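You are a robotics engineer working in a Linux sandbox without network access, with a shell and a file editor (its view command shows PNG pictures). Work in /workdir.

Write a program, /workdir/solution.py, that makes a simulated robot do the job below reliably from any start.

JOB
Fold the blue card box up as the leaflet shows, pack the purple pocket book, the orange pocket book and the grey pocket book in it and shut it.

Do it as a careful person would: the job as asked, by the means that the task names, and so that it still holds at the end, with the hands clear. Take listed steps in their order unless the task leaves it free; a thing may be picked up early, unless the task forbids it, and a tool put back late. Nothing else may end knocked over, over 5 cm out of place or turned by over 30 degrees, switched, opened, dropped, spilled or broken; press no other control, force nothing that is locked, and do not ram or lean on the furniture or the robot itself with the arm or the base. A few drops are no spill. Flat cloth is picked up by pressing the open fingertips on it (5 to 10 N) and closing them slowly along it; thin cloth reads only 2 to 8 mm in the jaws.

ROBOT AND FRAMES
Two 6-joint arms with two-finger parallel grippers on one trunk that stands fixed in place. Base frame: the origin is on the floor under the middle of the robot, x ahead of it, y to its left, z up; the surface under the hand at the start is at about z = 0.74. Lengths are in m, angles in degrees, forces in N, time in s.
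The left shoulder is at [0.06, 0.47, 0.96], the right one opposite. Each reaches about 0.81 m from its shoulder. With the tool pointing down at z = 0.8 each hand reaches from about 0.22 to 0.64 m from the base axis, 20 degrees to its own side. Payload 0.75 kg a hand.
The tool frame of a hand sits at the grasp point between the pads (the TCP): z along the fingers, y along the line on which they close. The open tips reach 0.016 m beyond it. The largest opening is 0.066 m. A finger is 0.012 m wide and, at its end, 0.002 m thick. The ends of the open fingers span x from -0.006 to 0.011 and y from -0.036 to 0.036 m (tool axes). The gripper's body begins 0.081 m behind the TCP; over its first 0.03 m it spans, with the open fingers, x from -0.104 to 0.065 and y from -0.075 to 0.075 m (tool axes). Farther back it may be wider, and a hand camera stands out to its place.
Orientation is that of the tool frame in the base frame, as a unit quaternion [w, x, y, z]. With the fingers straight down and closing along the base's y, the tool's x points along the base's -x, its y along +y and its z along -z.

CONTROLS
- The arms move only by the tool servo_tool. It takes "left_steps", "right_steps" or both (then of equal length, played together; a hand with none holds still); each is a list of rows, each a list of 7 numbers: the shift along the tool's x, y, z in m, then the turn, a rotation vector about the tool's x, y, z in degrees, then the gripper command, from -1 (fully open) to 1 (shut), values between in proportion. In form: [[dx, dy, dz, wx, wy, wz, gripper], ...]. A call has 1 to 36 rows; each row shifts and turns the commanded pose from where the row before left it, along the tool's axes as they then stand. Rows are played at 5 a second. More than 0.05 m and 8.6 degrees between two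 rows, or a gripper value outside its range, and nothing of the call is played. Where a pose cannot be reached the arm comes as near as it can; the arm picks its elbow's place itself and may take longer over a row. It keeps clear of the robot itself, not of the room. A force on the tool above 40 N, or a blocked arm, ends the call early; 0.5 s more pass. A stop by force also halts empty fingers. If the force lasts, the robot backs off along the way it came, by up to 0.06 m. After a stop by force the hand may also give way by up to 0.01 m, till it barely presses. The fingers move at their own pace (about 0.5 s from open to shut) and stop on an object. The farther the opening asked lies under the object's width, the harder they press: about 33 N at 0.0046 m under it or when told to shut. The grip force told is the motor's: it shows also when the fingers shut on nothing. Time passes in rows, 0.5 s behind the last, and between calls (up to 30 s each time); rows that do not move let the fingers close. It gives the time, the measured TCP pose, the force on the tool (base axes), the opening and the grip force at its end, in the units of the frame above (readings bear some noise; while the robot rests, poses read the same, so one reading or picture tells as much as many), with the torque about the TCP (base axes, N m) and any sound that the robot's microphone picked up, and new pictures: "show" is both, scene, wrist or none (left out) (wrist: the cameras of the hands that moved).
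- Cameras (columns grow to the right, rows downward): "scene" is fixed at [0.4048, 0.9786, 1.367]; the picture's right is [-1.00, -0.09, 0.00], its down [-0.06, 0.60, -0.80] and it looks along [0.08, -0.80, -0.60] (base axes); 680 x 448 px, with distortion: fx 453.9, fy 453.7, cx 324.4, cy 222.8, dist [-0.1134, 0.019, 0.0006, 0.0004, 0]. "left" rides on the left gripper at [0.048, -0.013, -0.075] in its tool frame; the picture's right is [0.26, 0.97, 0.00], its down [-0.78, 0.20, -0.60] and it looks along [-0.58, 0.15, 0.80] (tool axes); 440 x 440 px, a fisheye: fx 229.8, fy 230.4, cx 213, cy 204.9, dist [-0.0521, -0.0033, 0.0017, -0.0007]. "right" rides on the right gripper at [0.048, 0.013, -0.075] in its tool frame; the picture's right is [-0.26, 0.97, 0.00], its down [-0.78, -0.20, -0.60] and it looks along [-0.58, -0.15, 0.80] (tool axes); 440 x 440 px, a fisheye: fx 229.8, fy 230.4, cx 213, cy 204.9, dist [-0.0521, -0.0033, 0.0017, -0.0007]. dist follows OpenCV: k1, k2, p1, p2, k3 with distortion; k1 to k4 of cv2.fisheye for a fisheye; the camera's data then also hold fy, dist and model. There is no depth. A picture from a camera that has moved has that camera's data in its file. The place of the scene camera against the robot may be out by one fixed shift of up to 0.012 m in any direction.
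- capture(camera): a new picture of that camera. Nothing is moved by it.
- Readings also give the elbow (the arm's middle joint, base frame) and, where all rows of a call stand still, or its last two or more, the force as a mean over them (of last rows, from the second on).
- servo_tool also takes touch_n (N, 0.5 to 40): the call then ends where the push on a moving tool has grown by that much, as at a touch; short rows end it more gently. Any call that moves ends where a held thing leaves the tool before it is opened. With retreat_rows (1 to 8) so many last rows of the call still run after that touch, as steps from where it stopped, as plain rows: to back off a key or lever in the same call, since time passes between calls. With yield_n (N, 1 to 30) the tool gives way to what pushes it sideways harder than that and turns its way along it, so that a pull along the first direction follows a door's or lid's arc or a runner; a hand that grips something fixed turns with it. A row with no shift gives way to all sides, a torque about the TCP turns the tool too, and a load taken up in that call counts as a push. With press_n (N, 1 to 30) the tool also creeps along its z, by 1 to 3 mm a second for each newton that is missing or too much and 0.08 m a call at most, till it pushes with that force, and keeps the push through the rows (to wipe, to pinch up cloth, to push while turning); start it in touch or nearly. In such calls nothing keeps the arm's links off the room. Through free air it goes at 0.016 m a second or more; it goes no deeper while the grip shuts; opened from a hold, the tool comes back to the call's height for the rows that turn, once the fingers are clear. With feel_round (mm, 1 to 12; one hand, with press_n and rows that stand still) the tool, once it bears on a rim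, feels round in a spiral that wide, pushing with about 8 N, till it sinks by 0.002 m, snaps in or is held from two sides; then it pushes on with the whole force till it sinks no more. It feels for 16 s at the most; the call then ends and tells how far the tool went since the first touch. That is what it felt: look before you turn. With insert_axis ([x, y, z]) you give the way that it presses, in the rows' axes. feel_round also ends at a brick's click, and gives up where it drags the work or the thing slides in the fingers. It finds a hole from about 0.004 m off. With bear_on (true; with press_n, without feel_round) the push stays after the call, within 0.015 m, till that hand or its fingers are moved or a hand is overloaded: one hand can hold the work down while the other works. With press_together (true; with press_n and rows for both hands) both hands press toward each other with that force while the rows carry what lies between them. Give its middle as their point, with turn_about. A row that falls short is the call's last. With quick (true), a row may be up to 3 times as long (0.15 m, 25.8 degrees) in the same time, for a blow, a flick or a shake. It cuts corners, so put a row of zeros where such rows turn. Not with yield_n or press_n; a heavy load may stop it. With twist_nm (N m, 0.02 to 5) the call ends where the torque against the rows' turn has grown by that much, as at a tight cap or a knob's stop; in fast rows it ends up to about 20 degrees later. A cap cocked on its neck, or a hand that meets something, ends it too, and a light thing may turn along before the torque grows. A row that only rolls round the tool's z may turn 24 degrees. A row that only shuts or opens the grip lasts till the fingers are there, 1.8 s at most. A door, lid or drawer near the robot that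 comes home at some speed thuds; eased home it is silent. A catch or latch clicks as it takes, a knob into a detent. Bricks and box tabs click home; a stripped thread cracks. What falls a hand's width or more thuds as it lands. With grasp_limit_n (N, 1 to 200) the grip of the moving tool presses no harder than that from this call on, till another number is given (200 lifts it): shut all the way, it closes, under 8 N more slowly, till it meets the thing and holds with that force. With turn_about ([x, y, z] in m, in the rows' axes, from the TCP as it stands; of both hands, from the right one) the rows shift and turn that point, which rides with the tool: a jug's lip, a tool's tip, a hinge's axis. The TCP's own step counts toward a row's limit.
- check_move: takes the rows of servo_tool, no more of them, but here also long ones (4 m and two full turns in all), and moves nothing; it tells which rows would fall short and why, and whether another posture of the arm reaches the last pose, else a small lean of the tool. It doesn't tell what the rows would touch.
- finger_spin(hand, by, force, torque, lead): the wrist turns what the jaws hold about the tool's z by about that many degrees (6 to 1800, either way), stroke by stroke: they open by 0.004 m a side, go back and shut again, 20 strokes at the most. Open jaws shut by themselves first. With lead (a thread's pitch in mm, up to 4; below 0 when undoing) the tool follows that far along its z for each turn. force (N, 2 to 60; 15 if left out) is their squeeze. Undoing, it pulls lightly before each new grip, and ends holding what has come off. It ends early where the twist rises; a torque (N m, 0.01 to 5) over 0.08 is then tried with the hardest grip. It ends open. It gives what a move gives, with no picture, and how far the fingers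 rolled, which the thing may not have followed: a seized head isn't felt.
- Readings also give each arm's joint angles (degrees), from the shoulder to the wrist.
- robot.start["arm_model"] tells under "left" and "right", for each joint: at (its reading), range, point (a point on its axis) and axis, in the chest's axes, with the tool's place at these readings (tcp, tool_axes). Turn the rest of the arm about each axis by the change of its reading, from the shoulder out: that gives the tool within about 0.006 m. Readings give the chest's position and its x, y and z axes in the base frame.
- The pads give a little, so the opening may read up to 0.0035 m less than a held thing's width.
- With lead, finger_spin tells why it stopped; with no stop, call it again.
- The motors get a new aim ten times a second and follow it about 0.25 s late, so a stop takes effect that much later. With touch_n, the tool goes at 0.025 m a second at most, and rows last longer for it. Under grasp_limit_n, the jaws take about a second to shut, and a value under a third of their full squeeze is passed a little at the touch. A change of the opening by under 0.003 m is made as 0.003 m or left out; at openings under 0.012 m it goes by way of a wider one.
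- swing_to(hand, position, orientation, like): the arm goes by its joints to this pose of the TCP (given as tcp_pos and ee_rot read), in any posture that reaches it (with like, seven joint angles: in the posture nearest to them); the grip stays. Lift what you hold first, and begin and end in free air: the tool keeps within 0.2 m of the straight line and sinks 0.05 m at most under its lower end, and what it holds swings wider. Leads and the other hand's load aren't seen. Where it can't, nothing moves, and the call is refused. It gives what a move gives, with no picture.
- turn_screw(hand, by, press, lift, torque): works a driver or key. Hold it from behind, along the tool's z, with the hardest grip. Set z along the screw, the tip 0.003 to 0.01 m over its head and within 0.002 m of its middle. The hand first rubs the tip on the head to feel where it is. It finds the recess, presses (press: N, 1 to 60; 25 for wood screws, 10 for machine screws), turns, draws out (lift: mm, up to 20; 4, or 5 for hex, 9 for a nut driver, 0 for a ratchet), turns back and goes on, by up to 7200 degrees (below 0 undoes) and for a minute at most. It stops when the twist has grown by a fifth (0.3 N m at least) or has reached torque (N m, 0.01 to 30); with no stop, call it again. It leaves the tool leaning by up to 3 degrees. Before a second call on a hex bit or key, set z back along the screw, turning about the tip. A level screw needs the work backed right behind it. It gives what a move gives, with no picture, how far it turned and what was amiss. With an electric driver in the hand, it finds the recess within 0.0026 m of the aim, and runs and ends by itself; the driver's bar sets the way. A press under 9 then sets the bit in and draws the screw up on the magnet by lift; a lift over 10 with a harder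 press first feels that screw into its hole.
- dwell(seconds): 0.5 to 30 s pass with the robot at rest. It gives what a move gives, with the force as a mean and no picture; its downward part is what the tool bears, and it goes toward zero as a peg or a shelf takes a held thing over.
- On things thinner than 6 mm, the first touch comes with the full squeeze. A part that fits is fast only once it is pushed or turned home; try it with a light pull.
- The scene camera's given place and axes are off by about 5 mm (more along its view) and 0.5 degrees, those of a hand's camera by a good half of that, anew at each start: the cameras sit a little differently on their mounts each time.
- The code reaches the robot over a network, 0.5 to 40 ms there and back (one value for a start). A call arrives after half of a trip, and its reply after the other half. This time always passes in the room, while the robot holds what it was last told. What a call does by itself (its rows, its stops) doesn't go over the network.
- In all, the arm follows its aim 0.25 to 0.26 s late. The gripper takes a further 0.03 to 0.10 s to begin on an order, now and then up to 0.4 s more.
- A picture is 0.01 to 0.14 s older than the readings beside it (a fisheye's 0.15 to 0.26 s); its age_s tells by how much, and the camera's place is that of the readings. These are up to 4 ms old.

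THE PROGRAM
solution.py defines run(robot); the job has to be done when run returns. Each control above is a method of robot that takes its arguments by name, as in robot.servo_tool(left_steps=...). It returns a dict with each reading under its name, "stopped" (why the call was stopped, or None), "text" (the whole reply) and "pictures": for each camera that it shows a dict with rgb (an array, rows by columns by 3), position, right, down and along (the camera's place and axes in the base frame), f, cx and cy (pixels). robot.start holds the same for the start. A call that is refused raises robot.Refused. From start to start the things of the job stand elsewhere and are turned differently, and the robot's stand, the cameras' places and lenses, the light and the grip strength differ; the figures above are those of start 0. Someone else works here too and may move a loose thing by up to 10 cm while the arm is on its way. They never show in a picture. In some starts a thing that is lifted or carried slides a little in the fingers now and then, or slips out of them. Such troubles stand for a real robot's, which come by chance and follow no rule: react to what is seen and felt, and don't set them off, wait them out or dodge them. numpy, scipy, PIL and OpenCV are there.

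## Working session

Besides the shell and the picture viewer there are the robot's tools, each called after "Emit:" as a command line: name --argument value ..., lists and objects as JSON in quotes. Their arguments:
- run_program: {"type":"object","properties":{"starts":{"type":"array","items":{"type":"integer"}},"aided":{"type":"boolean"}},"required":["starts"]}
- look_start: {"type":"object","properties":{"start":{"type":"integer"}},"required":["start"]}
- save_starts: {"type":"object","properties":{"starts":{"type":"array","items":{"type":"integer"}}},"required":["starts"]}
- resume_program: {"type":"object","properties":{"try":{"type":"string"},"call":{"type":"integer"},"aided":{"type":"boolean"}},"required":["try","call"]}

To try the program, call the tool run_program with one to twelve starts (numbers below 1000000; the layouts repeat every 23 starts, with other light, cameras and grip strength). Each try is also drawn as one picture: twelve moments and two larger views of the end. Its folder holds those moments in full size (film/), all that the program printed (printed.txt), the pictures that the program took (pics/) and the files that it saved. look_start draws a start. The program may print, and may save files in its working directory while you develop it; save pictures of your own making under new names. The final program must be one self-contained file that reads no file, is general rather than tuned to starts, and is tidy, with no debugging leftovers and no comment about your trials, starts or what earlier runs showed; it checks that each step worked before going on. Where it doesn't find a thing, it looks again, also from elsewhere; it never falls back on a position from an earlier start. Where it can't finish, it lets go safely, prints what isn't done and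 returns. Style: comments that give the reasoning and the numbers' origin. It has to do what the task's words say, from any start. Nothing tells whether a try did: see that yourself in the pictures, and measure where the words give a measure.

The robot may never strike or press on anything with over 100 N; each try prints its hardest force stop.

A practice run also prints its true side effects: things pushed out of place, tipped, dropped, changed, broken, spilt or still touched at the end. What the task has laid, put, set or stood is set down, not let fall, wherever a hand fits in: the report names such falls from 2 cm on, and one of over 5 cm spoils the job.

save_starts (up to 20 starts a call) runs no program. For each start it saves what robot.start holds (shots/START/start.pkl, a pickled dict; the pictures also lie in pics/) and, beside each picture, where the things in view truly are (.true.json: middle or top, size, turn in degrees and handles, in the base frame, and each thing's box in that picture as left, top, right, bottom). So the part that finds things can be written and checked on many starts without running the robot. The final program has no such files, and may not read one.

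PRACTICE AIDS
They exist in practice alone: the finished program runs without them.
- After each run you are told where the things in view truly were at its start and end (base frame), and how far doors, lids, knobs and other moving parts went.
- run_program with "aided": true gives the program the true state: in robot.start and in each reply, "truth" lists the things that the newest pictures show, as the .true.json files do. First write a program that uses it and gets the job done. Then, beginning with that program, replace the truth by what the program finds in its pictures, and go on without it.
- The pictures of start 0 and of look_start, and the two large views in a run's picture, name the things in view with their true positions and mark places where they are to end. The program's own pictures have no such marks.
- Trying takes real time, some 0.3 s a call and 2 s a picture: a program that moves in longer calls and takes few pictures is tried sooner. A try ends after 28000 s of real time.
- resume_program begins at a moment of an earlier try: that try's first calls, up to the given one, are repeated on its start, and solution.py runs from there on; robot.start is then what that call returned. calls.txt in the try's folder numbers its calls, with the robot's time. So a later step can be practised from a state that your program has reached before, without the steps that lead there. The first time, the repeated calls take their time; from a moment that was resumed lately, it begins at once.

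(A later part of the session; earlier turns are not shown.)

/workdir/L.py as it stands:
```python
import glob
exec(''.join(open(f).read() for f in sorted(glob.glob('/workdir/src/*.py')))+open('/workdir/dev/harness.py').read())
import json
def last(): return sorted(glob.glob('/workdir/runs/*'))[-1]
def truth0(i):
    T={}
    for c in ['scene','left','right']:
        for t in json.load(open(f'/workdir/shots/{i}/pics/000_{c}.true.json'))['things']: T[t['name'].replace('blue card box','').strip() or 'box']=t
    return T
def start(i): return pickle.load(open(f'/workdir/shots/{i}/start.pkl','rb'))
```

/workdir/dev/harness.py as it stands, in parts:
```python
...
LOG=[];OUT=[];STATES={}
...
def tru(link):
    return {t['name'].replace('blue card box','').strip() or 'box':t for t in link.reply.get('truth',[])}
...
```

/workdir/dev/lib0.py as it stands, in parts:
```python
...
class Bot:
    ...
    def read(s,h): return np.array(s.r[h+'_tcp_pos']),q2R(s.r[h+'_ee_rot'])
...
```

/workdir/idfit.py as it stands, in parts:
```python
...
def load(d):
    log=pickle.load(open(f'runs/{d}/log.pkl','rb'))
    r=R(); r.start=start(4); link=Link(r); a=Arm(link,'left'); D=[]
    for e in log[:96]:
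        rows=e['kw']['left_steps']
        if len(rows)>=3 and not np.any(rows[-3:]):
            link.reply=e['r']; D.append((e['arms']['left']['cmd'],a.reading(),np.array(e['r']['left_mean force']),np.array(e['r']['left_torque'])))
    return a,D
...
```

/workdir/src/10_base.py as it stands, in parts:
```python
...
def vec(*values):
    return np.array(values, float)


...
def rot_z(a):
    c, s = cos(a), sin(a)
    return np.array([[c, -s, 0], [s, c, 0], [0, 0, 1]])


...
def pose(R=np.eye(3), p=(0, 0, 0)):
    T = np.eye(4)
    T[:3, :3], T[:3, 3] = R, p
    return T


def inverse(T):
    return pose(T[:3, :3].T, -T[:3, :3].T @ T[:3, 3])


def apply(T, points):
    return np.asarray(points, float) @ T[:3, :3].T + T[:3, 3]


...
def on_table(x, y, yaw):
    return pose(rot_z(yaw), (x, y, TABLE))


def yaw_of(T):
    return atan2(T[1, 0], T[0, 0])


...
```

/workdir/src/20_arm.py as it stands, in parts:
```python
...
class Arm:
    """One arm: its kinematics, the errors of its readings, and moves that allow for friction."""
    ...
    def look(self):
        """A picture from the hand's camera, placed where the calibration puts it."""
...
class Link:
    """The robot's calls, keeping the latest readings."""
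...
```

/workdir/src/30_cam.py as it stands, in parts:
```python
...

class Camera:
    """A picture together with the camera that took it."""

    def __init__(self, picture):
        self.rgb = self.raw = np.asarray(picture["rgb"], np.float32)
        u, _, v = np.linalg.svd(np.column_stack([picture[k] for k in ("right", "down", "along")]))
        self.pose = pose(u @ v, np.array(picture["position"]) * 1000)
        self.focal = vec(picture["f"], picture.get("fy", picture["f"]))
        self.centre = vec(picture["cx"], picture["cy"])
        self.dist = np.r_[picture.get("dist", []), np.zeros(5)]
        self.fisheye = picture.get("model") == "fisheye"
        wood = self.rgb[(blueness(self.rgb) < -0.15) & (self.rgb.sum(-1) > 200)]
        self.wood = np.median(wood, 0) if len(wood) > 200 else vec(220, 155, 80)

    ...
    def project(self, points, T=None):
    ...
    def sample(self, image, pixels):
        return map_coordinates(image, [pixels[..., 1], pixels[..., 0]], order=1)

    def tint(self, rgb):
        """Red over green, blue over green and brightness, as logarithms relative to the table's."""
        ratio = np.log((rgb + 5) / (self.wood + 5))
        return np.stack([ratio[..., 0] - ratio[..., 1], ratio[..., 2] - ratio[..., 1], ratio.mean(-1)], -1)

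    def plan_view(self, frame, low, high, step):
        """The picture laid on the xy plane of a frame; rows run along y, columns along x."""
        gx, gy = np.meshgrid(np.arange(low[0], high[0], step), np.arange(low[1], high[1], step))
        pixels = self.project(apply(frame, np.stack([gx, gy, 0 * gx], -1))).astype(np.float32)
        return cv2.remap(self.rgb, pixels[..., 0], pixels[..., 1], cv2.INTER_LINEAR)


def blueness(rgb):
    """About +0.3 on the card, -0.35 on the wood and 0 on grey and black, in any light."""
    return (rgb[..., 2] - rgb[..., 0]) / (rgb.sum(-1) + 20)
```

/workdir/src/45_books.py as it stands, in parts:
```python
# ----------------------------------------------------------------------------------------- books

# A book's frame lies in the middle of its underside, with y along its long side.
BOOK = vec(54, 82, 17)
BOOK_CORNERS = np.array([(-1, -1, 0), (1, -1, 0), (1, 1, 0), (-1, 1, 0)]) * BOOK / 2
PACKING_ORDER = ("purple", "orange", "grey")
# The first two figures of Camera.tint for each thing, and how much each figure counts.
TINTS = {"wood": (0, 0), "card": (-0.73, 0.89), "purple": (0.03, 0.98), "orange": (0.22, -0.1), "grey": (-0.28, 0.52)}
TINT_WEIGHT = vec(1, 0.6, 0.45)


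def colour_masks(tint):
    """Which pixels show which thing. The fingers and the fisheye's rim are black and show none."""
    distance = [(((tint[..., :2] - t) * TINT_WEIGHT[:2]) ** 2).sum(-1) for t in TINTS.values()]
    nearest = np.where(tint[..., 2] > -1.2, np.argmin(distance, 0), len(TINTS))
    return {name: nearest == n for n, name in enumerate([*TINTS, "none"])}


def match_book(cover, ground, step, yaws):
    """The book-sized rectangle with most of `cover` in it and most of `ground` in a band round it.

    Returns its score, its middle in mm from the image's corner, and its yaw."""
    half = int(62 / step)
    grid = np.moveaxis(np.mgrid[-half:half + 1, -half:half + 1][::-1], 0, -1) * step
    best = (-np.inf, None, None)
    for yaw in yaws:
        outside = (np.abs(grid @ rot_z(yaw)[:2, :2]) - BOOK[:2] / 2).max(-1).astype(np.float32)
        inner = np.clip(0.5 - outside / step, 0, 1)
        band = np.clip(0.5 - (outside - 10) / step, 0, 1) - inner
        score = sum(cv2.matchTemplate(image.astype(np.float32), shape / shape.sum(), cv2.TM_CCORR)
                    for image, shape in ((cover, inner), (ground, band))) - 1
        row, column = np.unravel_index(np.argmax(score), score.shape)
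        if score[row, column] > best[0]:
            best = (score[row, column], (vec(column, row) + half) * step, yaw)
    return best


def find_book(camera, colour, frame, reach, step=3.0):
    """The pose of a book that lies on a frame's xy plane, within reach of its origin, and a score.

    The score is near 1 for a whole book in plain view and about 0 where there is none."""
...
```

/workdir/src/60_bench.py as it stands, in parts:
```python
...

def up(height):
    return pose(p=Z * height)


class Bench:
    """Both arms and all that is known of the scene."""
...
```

```bash
cd /workdir && for d in runs/057*; do echo $d; cat $d/out.txt | cut -c1-200; done
```

```text
runs/057_start4
#19 left 8 14 0.6294447455346397 [-0.14 -0.23  0.26 -0.06 -0.14 -0.54] [ 50.23 -11.64 -76.91]
#37 right 8 7 2.760421384848542 [ 1.57  0.1  -0.64 -2.68 -2.02  0.09] [ 50.03  14.09 -75.82]
#63 purple [(0.89, 417, -101), (0.84, 414, -99), (0.77, 418, -97), (0.64, 421, -101)]
#63 orange [(0.52, 340, -221), (0.4, 629, 294), (0.35, 659, 300), (0.31, 433, -174)]
#68 Traceback (most recent call last):
  File "solution.py", line 1153, in run
    try: main(robot)
         ~~~~^^^^^^^
  File "solution.py", line 1185, in main
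    J=Bench(robot); J.find_things()
                    ~~~~~~~~~~~~~^^
  File "solution.py", line 969, in find_things
    cameras += self.find_books(PACKING_ORDER)
               ~~~~~~~~~~~~~~~^^^^^^^^^^^^^^^
  File "solution.py", line 987, in find_books
    book = book if score > 0.78 else self.inspect(colour, book)
                                     ~~~~~~~~~~~~^^^^^^^^^^^^^^
  File "solution.py", line 1003, in inspect
    book, score = find_book(arm.look(), colour, book, 130)
                  ~~~~~~~~~^^^^^^^^^^^^^^^^^^^^^^^^^^^^^^^
  File "solution.py", line 747, in find_book
    low = -np.asarray(reach, float) * (1, 1) - 66
          ~~~~~~~~~~~~~~~~~~~~~~~~~~^~~~~~~~
TypeError: can't multiply sequence by non-int of type 'numpy.float64'

runs/057_start5
#19 left 8 14 1.0808796215058303 [-0.07 -0.07  0.05  3.02 -0.02 -1.57] [ 47.96 -13.37 -70.01]
#37 right 8 1 1.0099381985450935 [-0.55  0.08  0.26  1.01  0.2   1.24] [ 46.92  16.01 -80.71]
#63 purple [(0.8, 474, 154), (0.72, 475, 158), (0.69, 475, 156), (0.51, 488, 160)]
#63 orange [(0.68, 401, 51), (0.68, 397, 35), (0.66, 564, 546), (0.57, 421, 56)]
#66 Traceback (most recent call last):
  File "solution.py", line 1153, in run
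    try: main(robot)
         ~~~~^^^^^^^
  File "solution.py", line 1185, in main
    J=Bench(robot); J.find_things()
                    ~~~~~~~~~~~~~^^
  File "solution.py", line 969, in find_things
    cameras += self.find_books(PACKING_ORDER)
               ~~~~~~~~~~~~~~~^^^^^^^^^^^^^^^
  File "solution.py", line 987, in find_books
    book = book if score > 0.78 else self.inspect(colour, book)
                                     ~~~~~~~~~~~~^^^^^^^^^^^^^^
  File "solution.py", line 1003, in inspect
    book, score = find_book(arm.look(), colour, book, 130)
                  ~~~~~~~~~^^^^^^^^^^^^^^^^^^^^^^^^^^^^^^^
  File "solution.py", line 747, in find_book
    low = -np.asarray(reach, float) * (1, 1) - 66
          ~~~~~~~~~~~~~~~~~~~~~~~~~~^~~~~~~~
TypeError: can't multiply sequence by non-int of type 'numpy.float64'

runs/057_start8
#19 left 8 13 0.7987280666807829 [ 0.02 -0.22  0.12  0.85  0.57  1.59] [ 45.68 -11.65 -70.52]
#37 right 8 13 1.361902863071845 [ 1.25  0.56 -0.4  -3.99 -2.86  0.22] [ 47.9   15.08 -74.35]
#37 Traceback (most recent call last):
  File "solution.py", line 1153, in run
    try: main(robot)
         ~~~~^^^^^^^
  File "solution.py", line 1185, in main
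    J=Bench(robot); J.find_things()
                    ~~~~~~~~~~~~~^^
  File "solution.py", line 969, in find_things
    cameras += self.find_books(PACKING_ORDER)
               ~~~~~~~~~~~~~~~^^^^^^^^^^^^^^^
  File "solution.py", line 979, in find_books
    arm.go(T, 200, WIDE)
    ~~~~~~^^^^^^^^^^^^^^
  File "solution.py", line 390, in go
    self.rise(height)
    ~~~~~~~~~^^^^^^^^
  File "solution.py", line 355, in rise
    self.follow([(pose(p=Z * max(0, TABLE + height - apply(here, TIP)[2])) @ here, opening)])
    ~~~~~~~~~~~^^^^^^^^^^^^^^^^^^^^^^^^^^^^^^^^^^^^^^^^^^^^^^^^^^^^^^^^^^^^^^^^^^^^^^^^^^^^^^
  File "solution.py", line 297, in follow
    steps = self.commands(stops, speed, turn_speed)
  File "solution.py", line 273, in commands
    raise Failed("a pose is out of the %s arm's reach" % self.name)
<run_path>.Failed: a pose is out of the right arm's reach
```

```bash
cd /workdir && sed -i 's/low = -np.asarray(reach, float) \* (1, 1) - 66/low = -np.ones(2) * reach - 66/' src/45_books.py && cat >> L.py <<'EOF'
class R: pass
def cams(d,lo=0):
    "all hand pictures of a run, placed as the program had them"
    i=int(d.split('start')[-1]); LOG=pickle.load(open(d+'/log.pkl','rb')); out=[]
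    link=R(); link.reply={}
    for e in LOG:
        link.reply={**link.reply,**e['r']}
        for name in ('left','right'):
            if name in e['r'].get('pictures',{}) and e['n']>lo and e['control']=='servo_tool':
                arm=Arm.__new__(Arm); arm.__dict__.update(e['arms'][name]['all']); arm.link=link
                link.call=lambda *a,**k:e['r']; c=arm.look(); c.n=e['n']; c.name=name; c.truth=tru(link); out.append(c)
    return out
def sheet(ims,cols,f='v/a.png',scale=1):
    h=max(i.shape[0] for i in ims); w=max(i.shape[1] for i in ims); rows=(len(ims)+cols-1)//cols
    S=np.zeros((h*rows,w*cols,3),np.uint8)
    for n,i in enumerate(ims): S[n//cols*h:n//cols*h+i.shape[0],n%cols*w:n%cols*w+i.shape[1]]=np.clip(i,0,255)
    cv2.imwrite(f,cv2.resize(S[...,::-1],None,fx=scale,fy=scale,interpolation=cv2.INTER_AREA))
EOF
cat > t5.py <<'EOF'
from L import *
ims=[]
for d in ('runs/057_start4','runs/057_start5'):
    C=cams(d,37); ims+=[c.rgb for c in C[:8]]
    for c in C:
        t=c.truth.get('orange pocket book')
        if t:
            p=c.project(np.array(t['centre'])*1000+(0,0,9)).astype(int)
            if (p>8).all() and (p<432).all(): print(c.n,c.name,c.wood,p,c.tint(np.median(c.rgb[p[1]-8:p[1]+8,p[0]-8:p[0]+8].reshape(-1,3),0)))
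sheet(ims,4,scale=0.75)
EOF
python3 t5.py
```

```text
40 right [246. 162.  84.] [153  94] [ 0.12 -0.03 -0.05]
43 right [243. 159.  80.] [303 201] [-0.41  0.66 -3.41]
46 right [252. 167.  87.] [179 223] [ 0.06 -0.03 -0.04]
49 right [253. 173.  91.] [125 125] [ 0.06  0.05 -0.02]
54 left [206. 144.  76.] [38 61] [0.04 0.11 0.12]
57 left [224. 158.  84.] [326 234] [-0.34  0.61 -3.4 ]
60 left [182. 126.  68.] [382 241] [-0.36  0.58 -3.19]
63 left [134. 102.  68.] [420 183] [ 0.12 -0.13  0.49]
68 right [252. 169.  89.] [207  80] [ 0.24 -0.21 -0.35]
40 right [253. 178.  90.] [316  92] [ 0.1 -0.1 -0.1]
43 right [251. 165.  83.] [141 198] [-0.41  0.66 -3.44]
46 right [252. 167.  84.] [ 61 216] [-0.4   0.66 -3.45]
49 right [253. 186.  99.] [ 20 140] [ 0.18 -0.15 -0.17]
54 left [197. 128.  62.] [159 102] [ 0.16 -0.03 -0.02]
57 left [226. 149.  75.] [236 190] [ 0.18 -0.06 -0.05]
60 left [202. 134.  67.] [339 213] [-0.4   0.66 -3.24]
63 left [222. 149.  76.] [384 124] [ 0.18 -0.04 -0.01]
66 left [201. 130.  66.] [230  81] [ 0.17 -0.11 -0.07]
```

View /workdir/v/a.png

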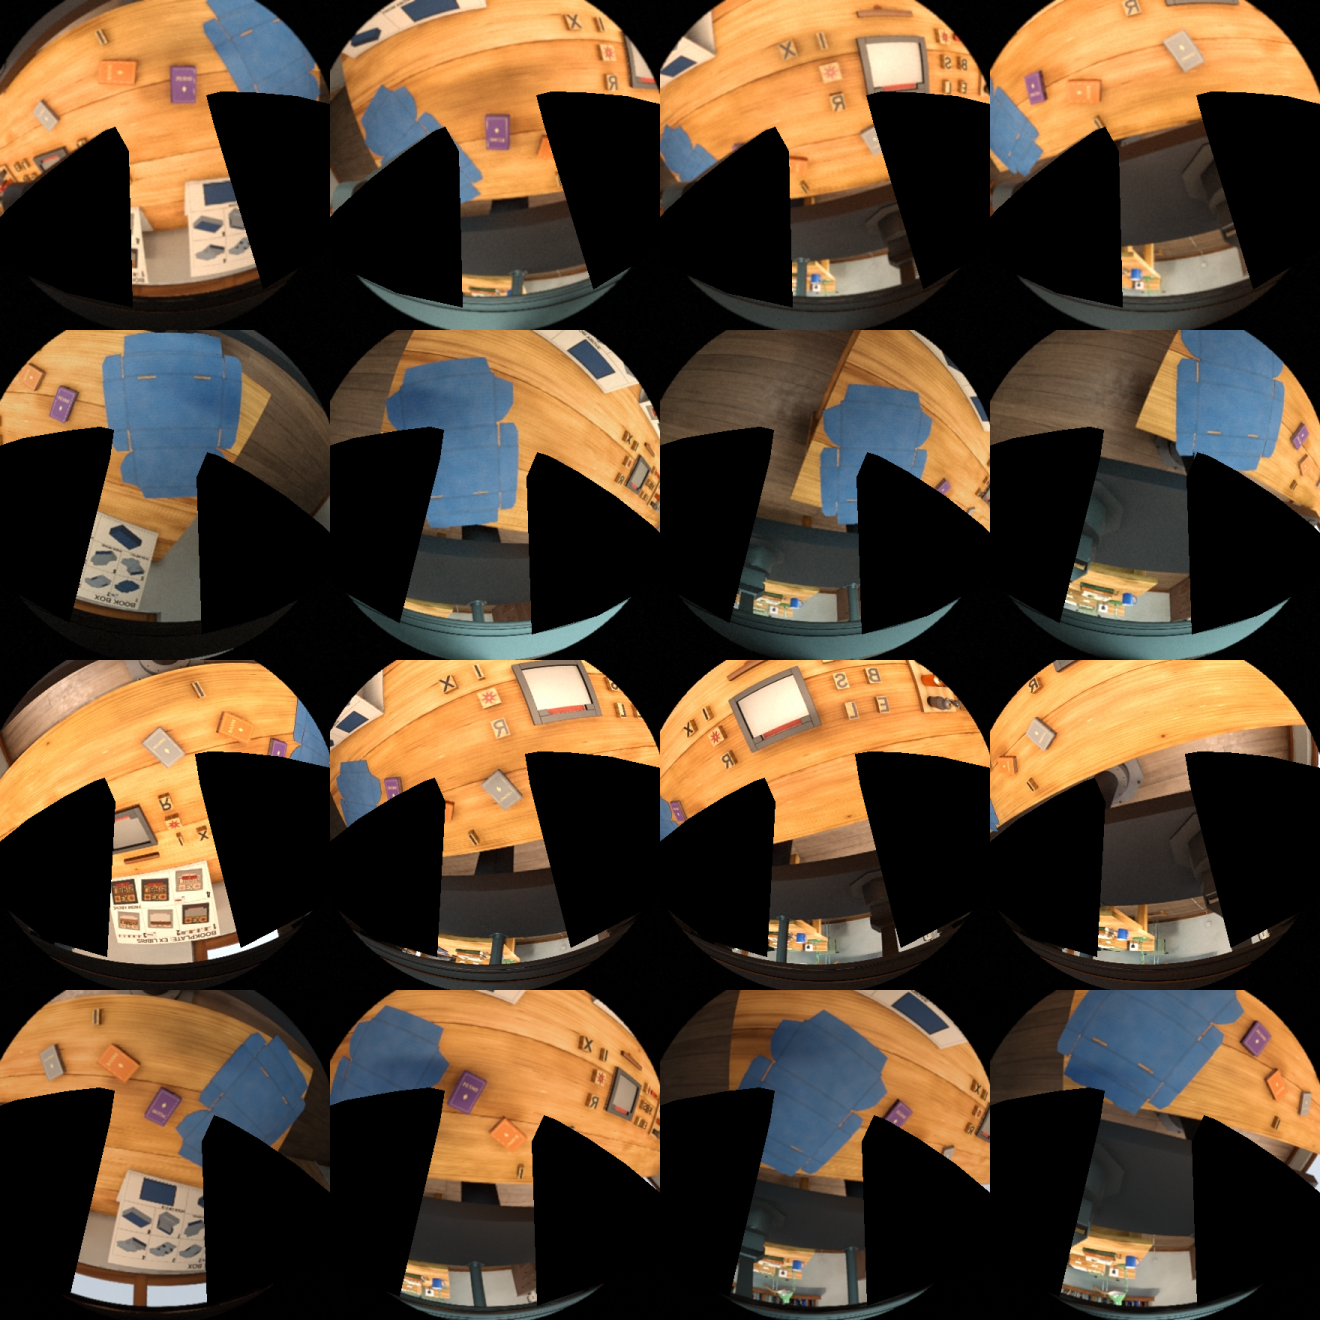

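Emit:
save_starts --starts '[23,24,25,26,27,28,29,30,31,32,33,34,35,36,37,38,39,40,41,42]'

```text
shots/23: start.pkl, pics/000_scene.true.json, pics/000_right.true.json, pics/000_left.true.json
shots/24: start.pkl, pics/000_scene.true.json, pics/000_right.true.json, pics/000_left.true.json
shots/25: start.pkl, pics/000_scene.true.json, pics/000_right.true.json, pics/000_left.true.json
shots/26: start.pkl, pics/000_scene.true.json, pics/000_right.true.json, pics/000_left.true.json
shots/27: start.pkl, pics/000_scene.true.json, pics/000_right.true.json, pics/000_left.true.json
shots/28: start.pkl, pics/000_scene.true.json, pics/000_right.true.json, pics/000_left.true.json
shots/29: start.pkl, pics/000_scene.true.json, pics/000_right.true.json, pics/000_left.true.json
shots/30: start.pkl, pics/000_scene.true.json, pics/000_right.true.json, pics/000_left.true.json
shots/31: start.pkl, pics/000_scene.true.json, pics/000_right.true.json, pics/000_left.true.json
shots/32: start.pkl, pics/000_scene.true.json, pics/000_right.true.json, pics/000_left.true.json
shots/33: start.pkl, pics/000_scene.true.json, pics/000_right.true.json, pics/000_left.true.json
shots/34: start.pkl, pics/000_scene.true.json, pics/000_right.true.json, pics/000_left.true.json
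shots/35: start.pkl, pics/000_scene.true.json, pics/000_right.true.json, pics/000_left.true.json
shots/36: start.pkl, pics/000_scene.true.json, pics/000_right.true.json, pics/000_left.true.json
shots/37: start.pkl, pics/000_scene.true.json, pics/000_right.true.json, pics/000_left.true.json
shots/38: start.pkl, pics/000_scene.true.json, pics/000_right.true.json, pics/000_left.true.json
shots/39: start.pkl, pics/000_scene.true.json, pics/000_right.true.json, pics/000_left.true.json
shots/40: start.pkl, pics/000_scene.true.json, pics/000_right.true.json, pics/000_left.true.json
shots/41: start.pkl, pics/000_scene.true.json, pics/000_right.true.json, pics/000_left.true.json
shots/42: start.pkl, pics/000_scene.true.json, pics/000_right.true.json, pics/000_left.true.json
```

```bash
cd /workdir && cat > ds.py <<'EOF'
from L import *
def dataset():
    D=[]
    for i in range(43):
        s=start(i); T=truth0(i)
        for name in ('scene','left','right'):
            c=Camera(s['pictures'][name]); c.name=name; c.n='s%d'%i; c.truth=T
            if name!='scene':
                r=R(); r.start=s; link=Link(r); arm=Arm(link,name); link.call=lambda *a,**k:s; c2=arm.look(); c.rgb=c2.rgb
            D.append(c)
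    for d in ('runs/057_start4','runs/057_start5','runs/057_start8'):
        T=truth0(int(d.split('start')[-1]))
        for c in cams(d): c.truth=T; c.n=d[-1]+'#%d'%c.n; D.append(c)
    return D
def tb(c,col):
    t=c.truth.get(col+' pocket book'); return None if t is None else pose(rot_z(t['yaw']),np.array(t['centre'])*1000-Z*8)
def visible(c,B):
    p=c.project(apply(B,BOOK_CORNERS*1.3+Z*17))
    return (p>2).all() and (p<np.array(c.rgb.shape[1::-1])-3).all() and c.sample(c.rgb.sum(-1),p).min()>60
EOF
cat > t5.py <<'EOF'
from ds import *
D=dataset(); ims=[]
for c in D:
    B=tb(c,'orange')
    if B is not None and visible(c,B) and c.name!='scene': ims.append((c.wood[0],c.plan_view(B@up(17),(-100,-100),(100,100),2)))
print(len(ims)); ims.sort(key=lambda v:-v[0]); print([int(w) for w,_ in ims])
sheet([i for _,i in ims][:84],12)
EOF
python3 t5.py
```

```text
40
[254, 253, 253, 253, 253, 252, 250, 247, 247, 247, 246, 233, 233, 231, 230, 228, 226, 224, 222, 221, 221, 219, 218, 215, 211, 210, 208, 205, 202, 202, 201, 201, 197, 195, 194, 191, 186, 186, 153, 134]
```

View /workdir/v/a.png

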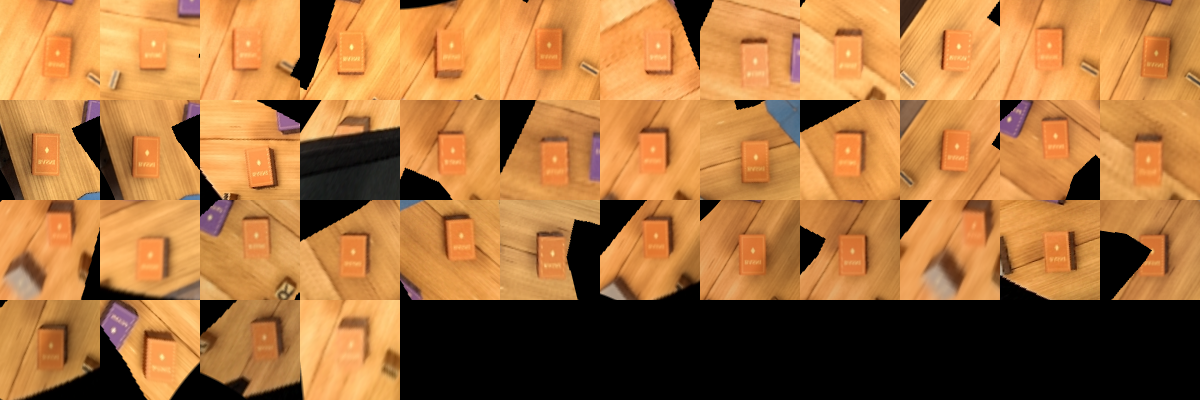

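```bash
cd /workdir && cat > t5.py <<'EOF'
from ds import *
D=dataset(); ims=[]
for c in D:
    B=tb(c,'orange')
    if B is not None and visible(c,B) and c.name!='scene':
        v=c.plan_view(B@up(17),(-150,-150),(150,150),3)
        hue=(v[...,1]-v[...,2])/np.maximum(v[...,0]-v[...,2],20)
        h8=np.clip(hue*255,0,255).astype(np.uint8); ok=blueness(v)<-0.15
        h8[~ok]=np.median(h8[ok]) if ok.any() else 0
        d=(cv2.medianBlur(h8,61).astype(float)-h8)/255
        ims.append((c.wood[0],np.dstack([128+d*1000]*3),np.median(d[43:57,45:55])))
ims.sort(key=lambda v:-v[0]); print(np.array([m for _,_,m in ims])*100)
sheet([i for _,i,_ in ims][:84],12)
EOF
python3 t5.py
```

```text
[ 8.24  5.88  5.49  5.88  3.53  9.22  4.51  6.67  5.49 10.2   8.24  9.8  10.59 10.2   4.31  0.    9.02  7.84  8.24  8.43  9.02  8.63  7.06  9.02  1.18  9.8   7.84  9.41
  8.24 11.37  7.06  8.24  9.02  2.35  7.84  9.02 10.2   8.24  2.35  4.71]
```

View /workdir/v/a.png

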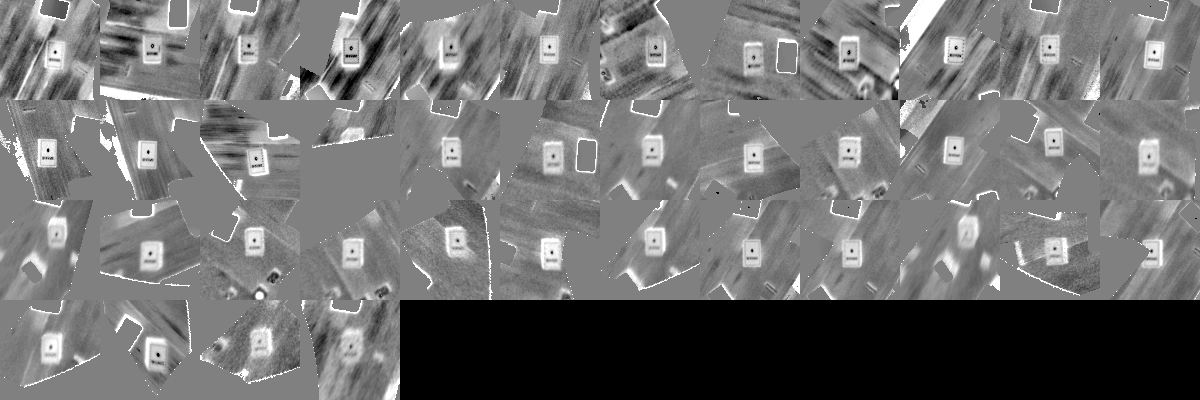

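```bash
cd /workdir && python3 - <<'EOF'
p='src/30_cam.py'; s=open(p).read()
s=s.replace('''        wood = self.rgb[(blueness(self.rgb) < -0.15) & (self.rgb.sum(-1) > 200)]
''','''        wood = self.rgb[(blueness(self.rgb) < -0.22) & (self.rgb.sum(-1) > 200) & (self.rgb[..., 0] < CLIPPED)]
''')
s=s.replace('''class Camera:''','''CLIPPED = 245


class Camera:''')
old=s[s.index('    def tint'):s.index('    def plan_view')]
s=s.replace(old,'''    def tint(self, rgb):
        """Redness, blueness and brightness relative to the table's colour.

        Redness is the lack of green against any mix of wood and white, so glare leaves it alone."""
        r, g, b = np.moveaxis(rgb, -1, 0)
        total = r + g + b + 20
        redness = 8 * (b + (r - b) * (self.wood[1] - self.wood[2]) / (self.wood[0] - self.wood[2]) - g) / total
        return np.stack([np.where(r > CLIPPED, np.maximum(redness, 0), redness),
                         2 * (blueness(rgb) - blueness(self.wood)), np.log(total / (self.wood.sum() + 20))], -1)

''')
open(p,'w').write(s)
EOF
cat > t5.py <<'EOF'
from ds import *
D=dataset()
for col in PACKING_ORDER+('card','wood'):
  for sc in (0,1):
    F=[]
    for c in D:
        if (c.name=='scene')!=sc: continue
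        if col=='card':
            t=c.truth['box']; B=pose(rot_z(t['yaw']),np.array(t['centre'])*1000-Z*15)
        else: B=tb(c,col if col!='wood' else 'orange')
        if B is not None and col=='wood': B=B@pose(p=(70,0,0))
        if B is not None and visible(c,B):
            F.append(np.median(c.tint(c.plan_view(B@up(17),(-15,-25),(15,25),2)).reshape(-1,3),0))
    print(col,sc,len(F),*np.percentile(F,[3,15,50,85,97],0).T)
EOF
python3 t5.py
```

```text
purple 0 45 [0.05 0.73 0.83 0.95 0.98] [0.1  0.49 0.56 0.62 0.64] [-0.31 -0.25 -0.14 -0.05  0.09]
purple 1 42 [0.01 0.34 0.8  0.89 0.97] [0.48 0.52 0.57 0.62 0.65] [-0.3  -0.27 -0.18 -0.09 -0.02]
orange 0 40 [0.05 0.08 0.27 0.31 0.34] [-0.19 -0.17 -0.12  0.01  0.04] [-0.15 -0.05  0.03  0.14  0.22]
orange 1 40 [-0.02  0.03  0.26  0.29  0.32] [-0.19 -0.17 -0.14  0.15  0.49] [-0.54 -0.09  0.01  0.07  0.17]
grey 0 42 [-0.05 -0.03 -0.    0.01  0.05] [0.06 0.46 0.49 0.52 0.55] [-0.05  0.04  0.13  0.25  0.39]
grey 1 41 [-0.07 -0.05 -0.02  0.01  0.03] [0.44 0.47 0.5  0.53 0.6 ] [-0.35 -0.06  0.09  0.2   0.28]
card 0 91 [-0.16 -0.12 -0.02  0.02  0.05] [0.94 0.97 1.02 1.05 1.08] [-0.38 -0.32 -0.2  -0.07 -0.02]
card 1 43 [-0.12 -0.08  0.    0.05  0.09] [0.55 0.96 1.04 1.08 1.14] [-0.63 -0.42 -0.28 -0.17 -0.13]
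wood 0 39 [-0.05 -0.02  0.    0.06  0.12] [-0.08 -0.03  0.01  0.07  0.17] [-0.34 -0.08  0.07  0.17  0.32]
wood 1 41 [-0.18 -0.05  0.    0.05  0.1 ] [-0.01 -0.    0.04  0.5   0.67] [-0.58 -0.05  0.03  0.15  0.23]
```

```bash
cd /workdir && python3 - <<'EOF'
p='src/45_books.py'; s=open(p).read()
a=s.index('TINTS = '); b=s.index('def colour_masks')
s=s[:a]+'''TINTS = {"wood": (0, 0), "card": (0, 1.02), "purple": (0.83, 0.56), "orange": (0.19, -0.03), "grey": (0, 0.49)}
TINT_WEIGHT = vec(1.2, 0.8, 0.45)


'''+s[b:]
open(p,'w').write(s)
EOF
cat > t5.py <<'EOF'
from ds import *
D=[c for c in dataset() if c.name!='scene']
for col in PACKING_ORDER:
    good=[];bad=[];miss=[];err=[]
    for c in D:
        B=tb(c,col)
        if B is None: continue
        eye=c.pose[:3,3]; F,s=find_book(c,col,on_table(*eye[:2],0),300)
        d=np.linalg.norm((F-B)[:2,3])
        if d<45:
            good.append(s)
            if '#' in c.n and int(c.n[2:])>37 and s>.6: err.append((*np.round((F-B)[:2,3]),round((yaw_of(F)-yaw_of(B)+90)%180-90),round(np.linalg.norm(eye[:2]-B[:2,3]))))
        else:
            bad.append((round(float(s),2),c.n))
            if visible(c,B) and np.abs(B[:2,3]-eye[:2]).max()<280: miss.append(c.n+c.name[0])
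    print(col,np.sort(np.array(good)*100).astype(int),'\n bad',sorted(bad)[-6:],'miss',miss,'\n',np.array(err).astype(int).tolist())
EOF
python3 t5.py
```

```text
purple [12 13 15 17 17 18 18 18 20 20 20 20 24 25 25 26 27 29 30 30 32 34 34 34 35 36 36 36 38 38 39 39 40 40 40 40 41 41 42 42 42 42 42 43 43 44 44 45 46 46 46 46 46 47 47 48
 48 49 49 50 51 51 51 54 55 55 56 57 59 62 64 65 67 68 69 69 70 73 75 76 77] 
 bad [(0.23, 's8'), (0.29, '8#31'), (0.32, 's6'), (0.4, 's36'), (0.43, 's29'), (0.58, 's32')] miss [] 
 []
orange [30 33 35 36 38 44 45 45 48 48 49 51 51 52 52 52 53 53 54 55 56 56 56 56 56 56 57 57 57 58 58 59 60 61 62 63 63 64 64 66 67 68 68 69 70 70 71 72 73 75 75 79 83] 
 bad [(0.64, 's32'), (0.64, 's34'), (0.65, '4#19'), (0.65, 's21'), (0.66, 's9'), (0.66, 's9')] miss ['s2r', '5#40r'] 
 [[4, -1, 0, 107], [5, 5, 0, 178], [4, 1, 1, 29], [12, 2, -89, 104], [-6, -6, 0, 198], [-7, -5, 0, 33]]
grey [24 36 36 38 40 43 44 51 52 52 52 52 55 55 56 57 59 61 62 63 67 67 67 69 69 69 71 71 74 78 79 79 81 82 82 83 84 85 86 87 88 88 89 90 91] 
 bad [(0.55, '5#60'), (0.55, 's31'), (0.6, '8#13'), (0.63, '8#27'), (0.64, '4#43'), (0.69, 's4')] miss ['s4r'] 
 [[9, 1, 0, 76], [6, -1, 0, 251], [-3, -3, 0, 99], [-4, 0, 0, 144], [-1, 1, 0, 269], [-9, -5, -1, 254], [-9, -3, -1, 196]]
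```

```bash
cd /workdir && cat > t6.py <<'EOF'
from ds import *
D={c.n+c.name[0]:c for c in dataset()}
ims=[]
PAL=np.array([(200,170,120),(40,90,220),(150,30,190),(255,80,0),(160,160,160),(0,0,0)])
for k in ('s9r','s9l','s21r','4#19l','s34r','s2r','5#40r','s4r','4#43r'):
    c=D[k]; eye=c.pose[:3,3]
    v=c.plan_view(on_table(*eye[:2],0)@up(17),(-330,-330),(330,330),3)
    m=colour_masks(c.tint(v)); ims+=[v,PAL[np.argmax(list(m.values()),0)]]
sheet(ims,6)
EOF
python3 t6.py
```

```text
(no output)
```

View /workdir/v/a.png

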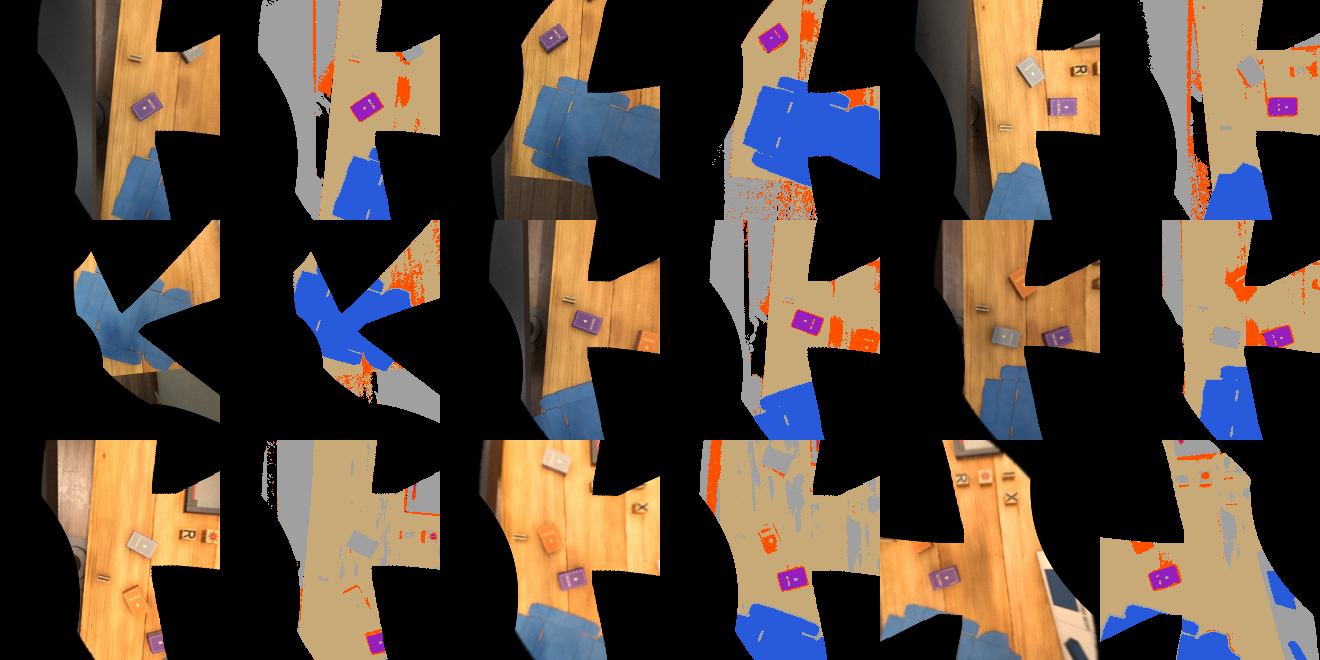

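```bash
cd /workdir && python3 - <<'EOF'
p='src/30_cam.py'; s=open(p).read()
s=s.replace('''        return np.stack([np.where(r > CLIPPED, np.maximum(redness, 0), redness),
                         2 * (blueness(rgb) - blueness(self.wood)), np.log(total / (self.wood.sum() + 20))], -1)''','''        return np.stack([redness, 2 * (blueness(rgb) - blueness(self.wood)), np.log(total / (self.wood.sum() + 20))], -1)''')
open(p,'w').write(s)
open('src/45_books.py','w').write('''# ----------------------------------------------------------------------------------------- books

# A book's frame lies in the middle of its underside, with y along its long side.
BOOK = vec(54, 82, 17)
BOOK_CORNERS = np.array([(-1, -1, 0), (1, -1, 0), (1, 1, 0), (-1, 1, 0)]) * BOOK / 2
PACKING_ORDER = ("purple", "orange", "grey")
# Redness and blueness of each thing, as Camera.tint gives them.
TINTS = {"wood": (0, 0), "card": (0, 1.02), "purple": (0.83, 0.56), "orange": (0.3, -0.12), "grey": (0, 0.49)}


def colour_masks(tint):
    """Which pixels show which thing. The fingers and the fisheye's rim are black and show none."""
    distance = [np.linalg.norm(tint[..., :2] - t, axis=-1) for t in TINTS.values()]
    nearest = np.where(tint[..., 2] > -1.2, np.argmin(distance, 0), len(TINTS))
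    return {name: nearest == n for n, name in enumerate([*TINTS, "none"])}


def match_book(cover, hidden, step, yaws, rim, band, combine):
    """The book-sized rectangle at whose sides `cover` falls most from a rim inside to a band outside.

    Returns its score, its middle in mm from the image's corner, and its yaw."""
    half = int(70 / step)
    grid = np.moveaxis(np.mgrid[-half:half + 1, -half:half + 1][::-1], 0, -1) * step
    # What is hidden may or may not be cover, so it counts against the rectangle either way.
    within, beyond = (np.where(hidden, value, cover).astype(np.float32) for value in (0.3, 0.5))
    best = (-np.inf, None, None)

    def mean_in_strip(image, out, along, low, high):
        shape = np.clip(0.5 + np.minimum(np.minimum(out - low, high - out), along) / step, 0, 1)
        return cv2.matchTemplate(image, (shape / shape.sum()).astype(np.float32), cv2.TM_CCORR)

    for yaw in yaws:
        local = grid @ rot_z(yaw)[:2, :2]
        sides = [(way * local[..., k] - BOOK[k] / 2, BOOK[1 - k] / 2 - 2 - np.abs(local[..., 1 - k]))
                 for k in (0, 1) for way in (-1, 1)]
        score = combine([mean_in_strip(within, *side, *rim) - mean_in_strip(beyond, *side, *band) for side in sides])
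        row, column = np.unravel_index(np.argmax(score), score.shape)
        if score[row, column] > best[0]:
            best = (score[row, column], (vec(column, row) + half) * step, yaw)
    return best


def find_book(camera, colour, frame, reach):
    """The pose of a book that lies on a frame's xy plane, within reach of its origin, and a score.

    The score is near 1 for a whole book in plain view and about 0 where there is none."""
    top, low = frame @ up(BOOK[2]), -np.ones(2) * reach - 72
    rgb = camera.plan_view(top, low, -low, 3.0)
    tint = camera.tint(rgb)
    cover = 1 - np.linalg.norm(tint[..., :2] - TINTS[colour], axis=-1) / np.linalg.norm(TINTS[colour])
    # Overexposed, the orange book looks like wood, but the wood round it is yellower still.
    cover = np.maximum(cover, -1.0 * (rgb[..., 0] > CLIPPED) * (colour == "orange"))
    # Dark planks are nearly as orange, but have no four sharp sides; so the worst side counts most.
    score, spot, yaw = match_book(cover, tint[..., 2] < -0.9, 3.0, np.arange(0, 180, 9), (-12, -2), (8, 17),
                                  lambda steps: 0.7 * np.min(steps, 0) + 0.3 * np.mean(steps, 0))
    # Once more and finely, with this cover's very colour, which tells it from its darker spine.
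    low = low + spot - 84
    tint = camera.tint(camera.plan_view(top, low, low + 169, 1.0))
    own = np.median(tint[60:109, 60:109].reshape(-1, 3), 0)
    cover = np.exp(-(((tint - own) / (0.2, 0.25, 0.35)) ** 2).sum(-1))
    _, spot, yaw = match_book(cover, tint[..., 2] < -2, 1.0, yaw + np.arange(-15, 15.1, 1.5), (-7, 0), (0, 7),
                              lambda steps: np.mean(steps, 0))
    return frame @ pose(rot_z(yaw), (*(low + spot), 0)), score


''')
p='src/60_bench.py'; s=open(p).read()
s=s.replace('''def up(height):
    return pose(p=Z * height)


''','')
open(p,'w').write(s)
p='src/10_base.py'; s=open(p).read()
s=s.replace('''def inverse(T):''','''def up(height):
    return pose(p=Z * height)


def inverse(T):''')
open(p,'w').write(s)
EOF
time python3 t5.py
```

```text
purple [ 6  6  6  9 15 18 20 21 22 22 22 23 23 25 25 27 30 30 30 31 32 33 34 34 39 42 43 45 48 48 54 54 57 65 65 69 70 74 75 75 75 75 75 77 78 79 79 80 80 80 80 80 80 81 81 81
 82 83 83 83 84 84 84 84 84 84 84 84 84 85 85 85 85 85 86 87] 
 bad [(0.15, 's15'), (0.15, 's2'), (0.16, 's1'), (0.17, '5#49'), (0.17, '5#7'), (0.18, 's6')] miss [] 
 [[2, 1, 0, 95], [6, 4, -2, 164], [8, -1, 0, 294], [1, 2, 0, 229], [-8, -9, -1, 172], [-5, -7, -1, 74], [-7, -4, -1, 243]]
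orange [14 16 17 17 20 21 22 22 24 24 25 25 25 31 35 36 37 39 42 43 45 46 51 52 52 52 52 53 54 55 56 57 58 58 59 59 59 59 60 60 61 64 65 65 65 66 66 70] 
 bad [(0.35, 's31'), (0.36, '5#43'), (0.38, '4#46'), (0.38, '5#46'), (0.51, '5#40'), (0.62, 's11')] miss ['5#40r'] 
 [[4, -2, 0, 107], [4, 1, 0, 29]]
grey [19 19 24 25 33 33 34 49 54 60 64 68 70 72 73 74 74 74 75 76 76 78 78 79 80 80 80 80 80 81 81 81 82 82 83 83 84 84 84 85 86 86 88 89 92 93] 
 bad [(0.23, '8#13'), (0.24, '8#11'), (0.25, '5#46'), (0.26, '4#43'), (0.29, '8#27'), (0.33, '5#60')] miss [] 
 [[9, 0, 0, 76], [6, -1, 0, 251], [-2, -3, 0, 99], [-4, 0, 0, 144], [-1, 1, 0, 269], [-9, -5, 0, 254], [-9, -3, 0, 196]]
real	1m44.017s
user	1m43.359s
sys	0m0.748s
```

```bash
cd /workdir && cat > t6.py <<'EOF'
from ds import *
D={c.n+c.name[0]:c for c in dataset()}
ims=[]
for k in ('s11r','s11l','5#40r','4#46r','5#54l','5#57l'):
    c=D[k]; eye=c.pose[:3,3]
    rgb=c.plan_view(on_table(*eye[:2],0)@up(17),(-330,-330),(330,330),2); tint=c.tint(rgb)
    cover = 1 - np.linalg.norm(tint[..., :2] - TINTS['orange'], axis=-1) / np.linalg.norm(TINTS['orange'])
    cover = np.maximum(cover, -1.0 * (rgb[..., 0] > CLIPPED))
    F,s=find_book(c,'orange',on_table(*eye[:2],0),300); print(k,s,c.wood)
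    cv2.polylines(rgb,[((apply(F,BOOK_CORNERS)-eye+330)[:,:2]/2).astype(np.int32)],True,(0,255,0))
    ims+=[rgb,np.dstack([128+cover*127]*3)]
sheet(ims,4,scale=0.85)
EOF
python3 t6.py
```

```text
s11r 0.61795294 [223. 149.  78.]
s11l 0.1446571 [193. 140.  78.]
5#40r 0.5104299 [207. 129.  63.]
4#46r 0.3847207 [223. 144.  70.]
5#54l 0.5888801 [197. 128.  62.]
5#57l 0.57458717 [223. 147.  73.]
```

View /workdir/v/a.png

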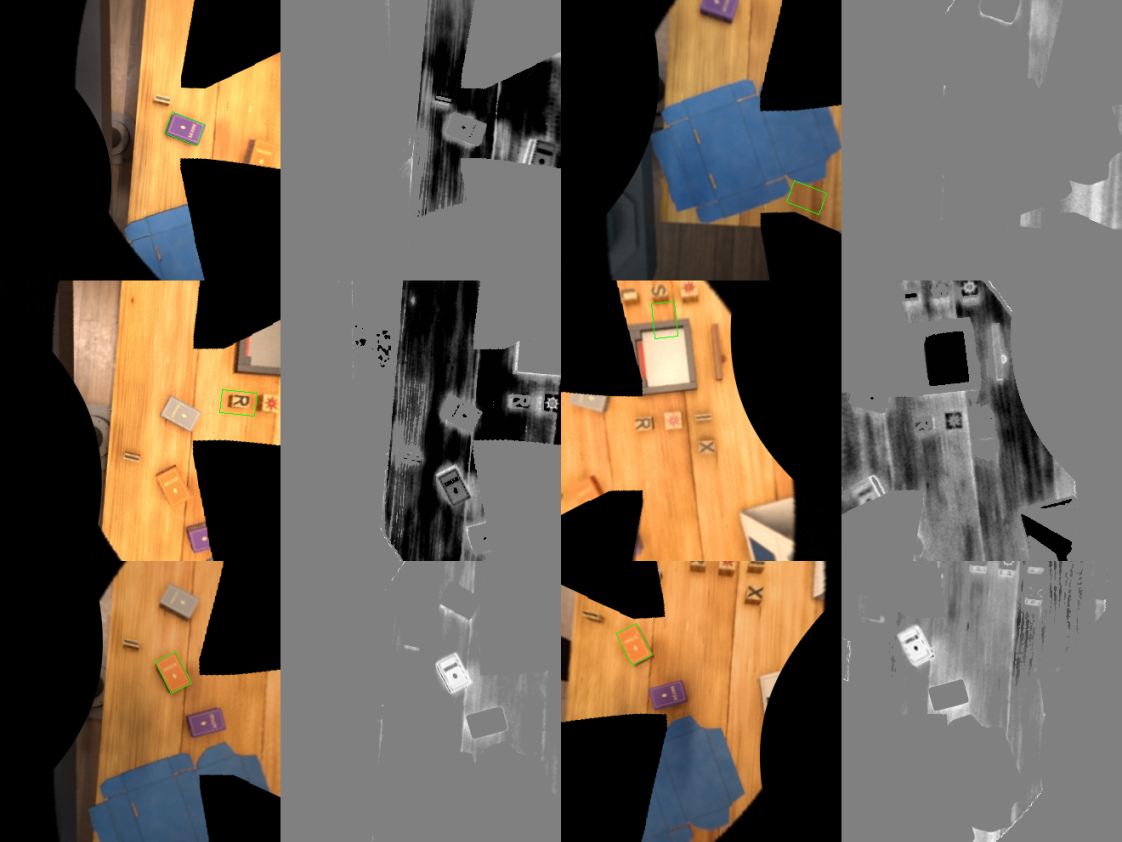

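```bash
cd /workdir && python3 - <<'EOF'
p='src/30_cam.py'; s=open(p).read()
s=s.replace(''' & (self.rgb[..., 0] < CLIPPED)]''',']').replace('''CLIPPED = 245


''','').replace('< -0.22)','< -0.18)')
open(p,'w').write(s)
p='src/45_books.py'; s=open(p).read()
a=s.index('    rgb = camera.plan_view(top, low, -low, 3.0)'); b=s.index('    # Dark planks')
s=s[:a]+'''    tint = camera.tint(camera.plan_view(top, low, -low, 3.0))
    if colour == "orange":
        # Overexposed, this book looks like wood; but it is always redder than the wood round it.
        redness = tint[..., 0] * (tint[..., 1] < 0.22)
        around = cv2.medianBlur(np.clip(128 + 200 * redness, 0, 255).astype(np.uint8), 51) / 200 - 0.64
        cover = np.clip((redness - around) / 0.2, -0.3, 1) * (tint[..., 1] < 0.22)
    else:
        cover = np.maximum(0, 1 - np.linalg.norm(tint[..., :2] - TINTS[colour], axis=-1) / np.linalg.norm(TINTS[colour]))
'''+s[b:]
open(p,'w').write(s)
EOF
sed -i "s/^for col in PACKING_ORDER:/for col in ('orange',):/" t5.py; time python3 t5.py
```

```text
orange [25 26 29 32 34 35 38 39 40 40 42 44 46 47 48 52 57 59 59 59 62 63 66 66 67 70 70 73 73 74 74 74 76 76 77 77 77 78 79 79 79 82 84 85 86 88 92 97 98] 
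 bad [(0.41, '5#46'), (0.44, 's30'), (0.46, 's26'), (0.48, '5#43'), (0.52, '5#49'), (0.66, '5#40')] miss ['5#40r'] 
 [[4, -2, 0, 107], [6, 5, 0, 178], [4, 1, 0, 29], [-6, -7, 0, 104], [-7, -6, 0, 198], [-7, -6, 0, 33]]
real	0m40.456s
user	0m40.160s
sys	0m0.492s
```

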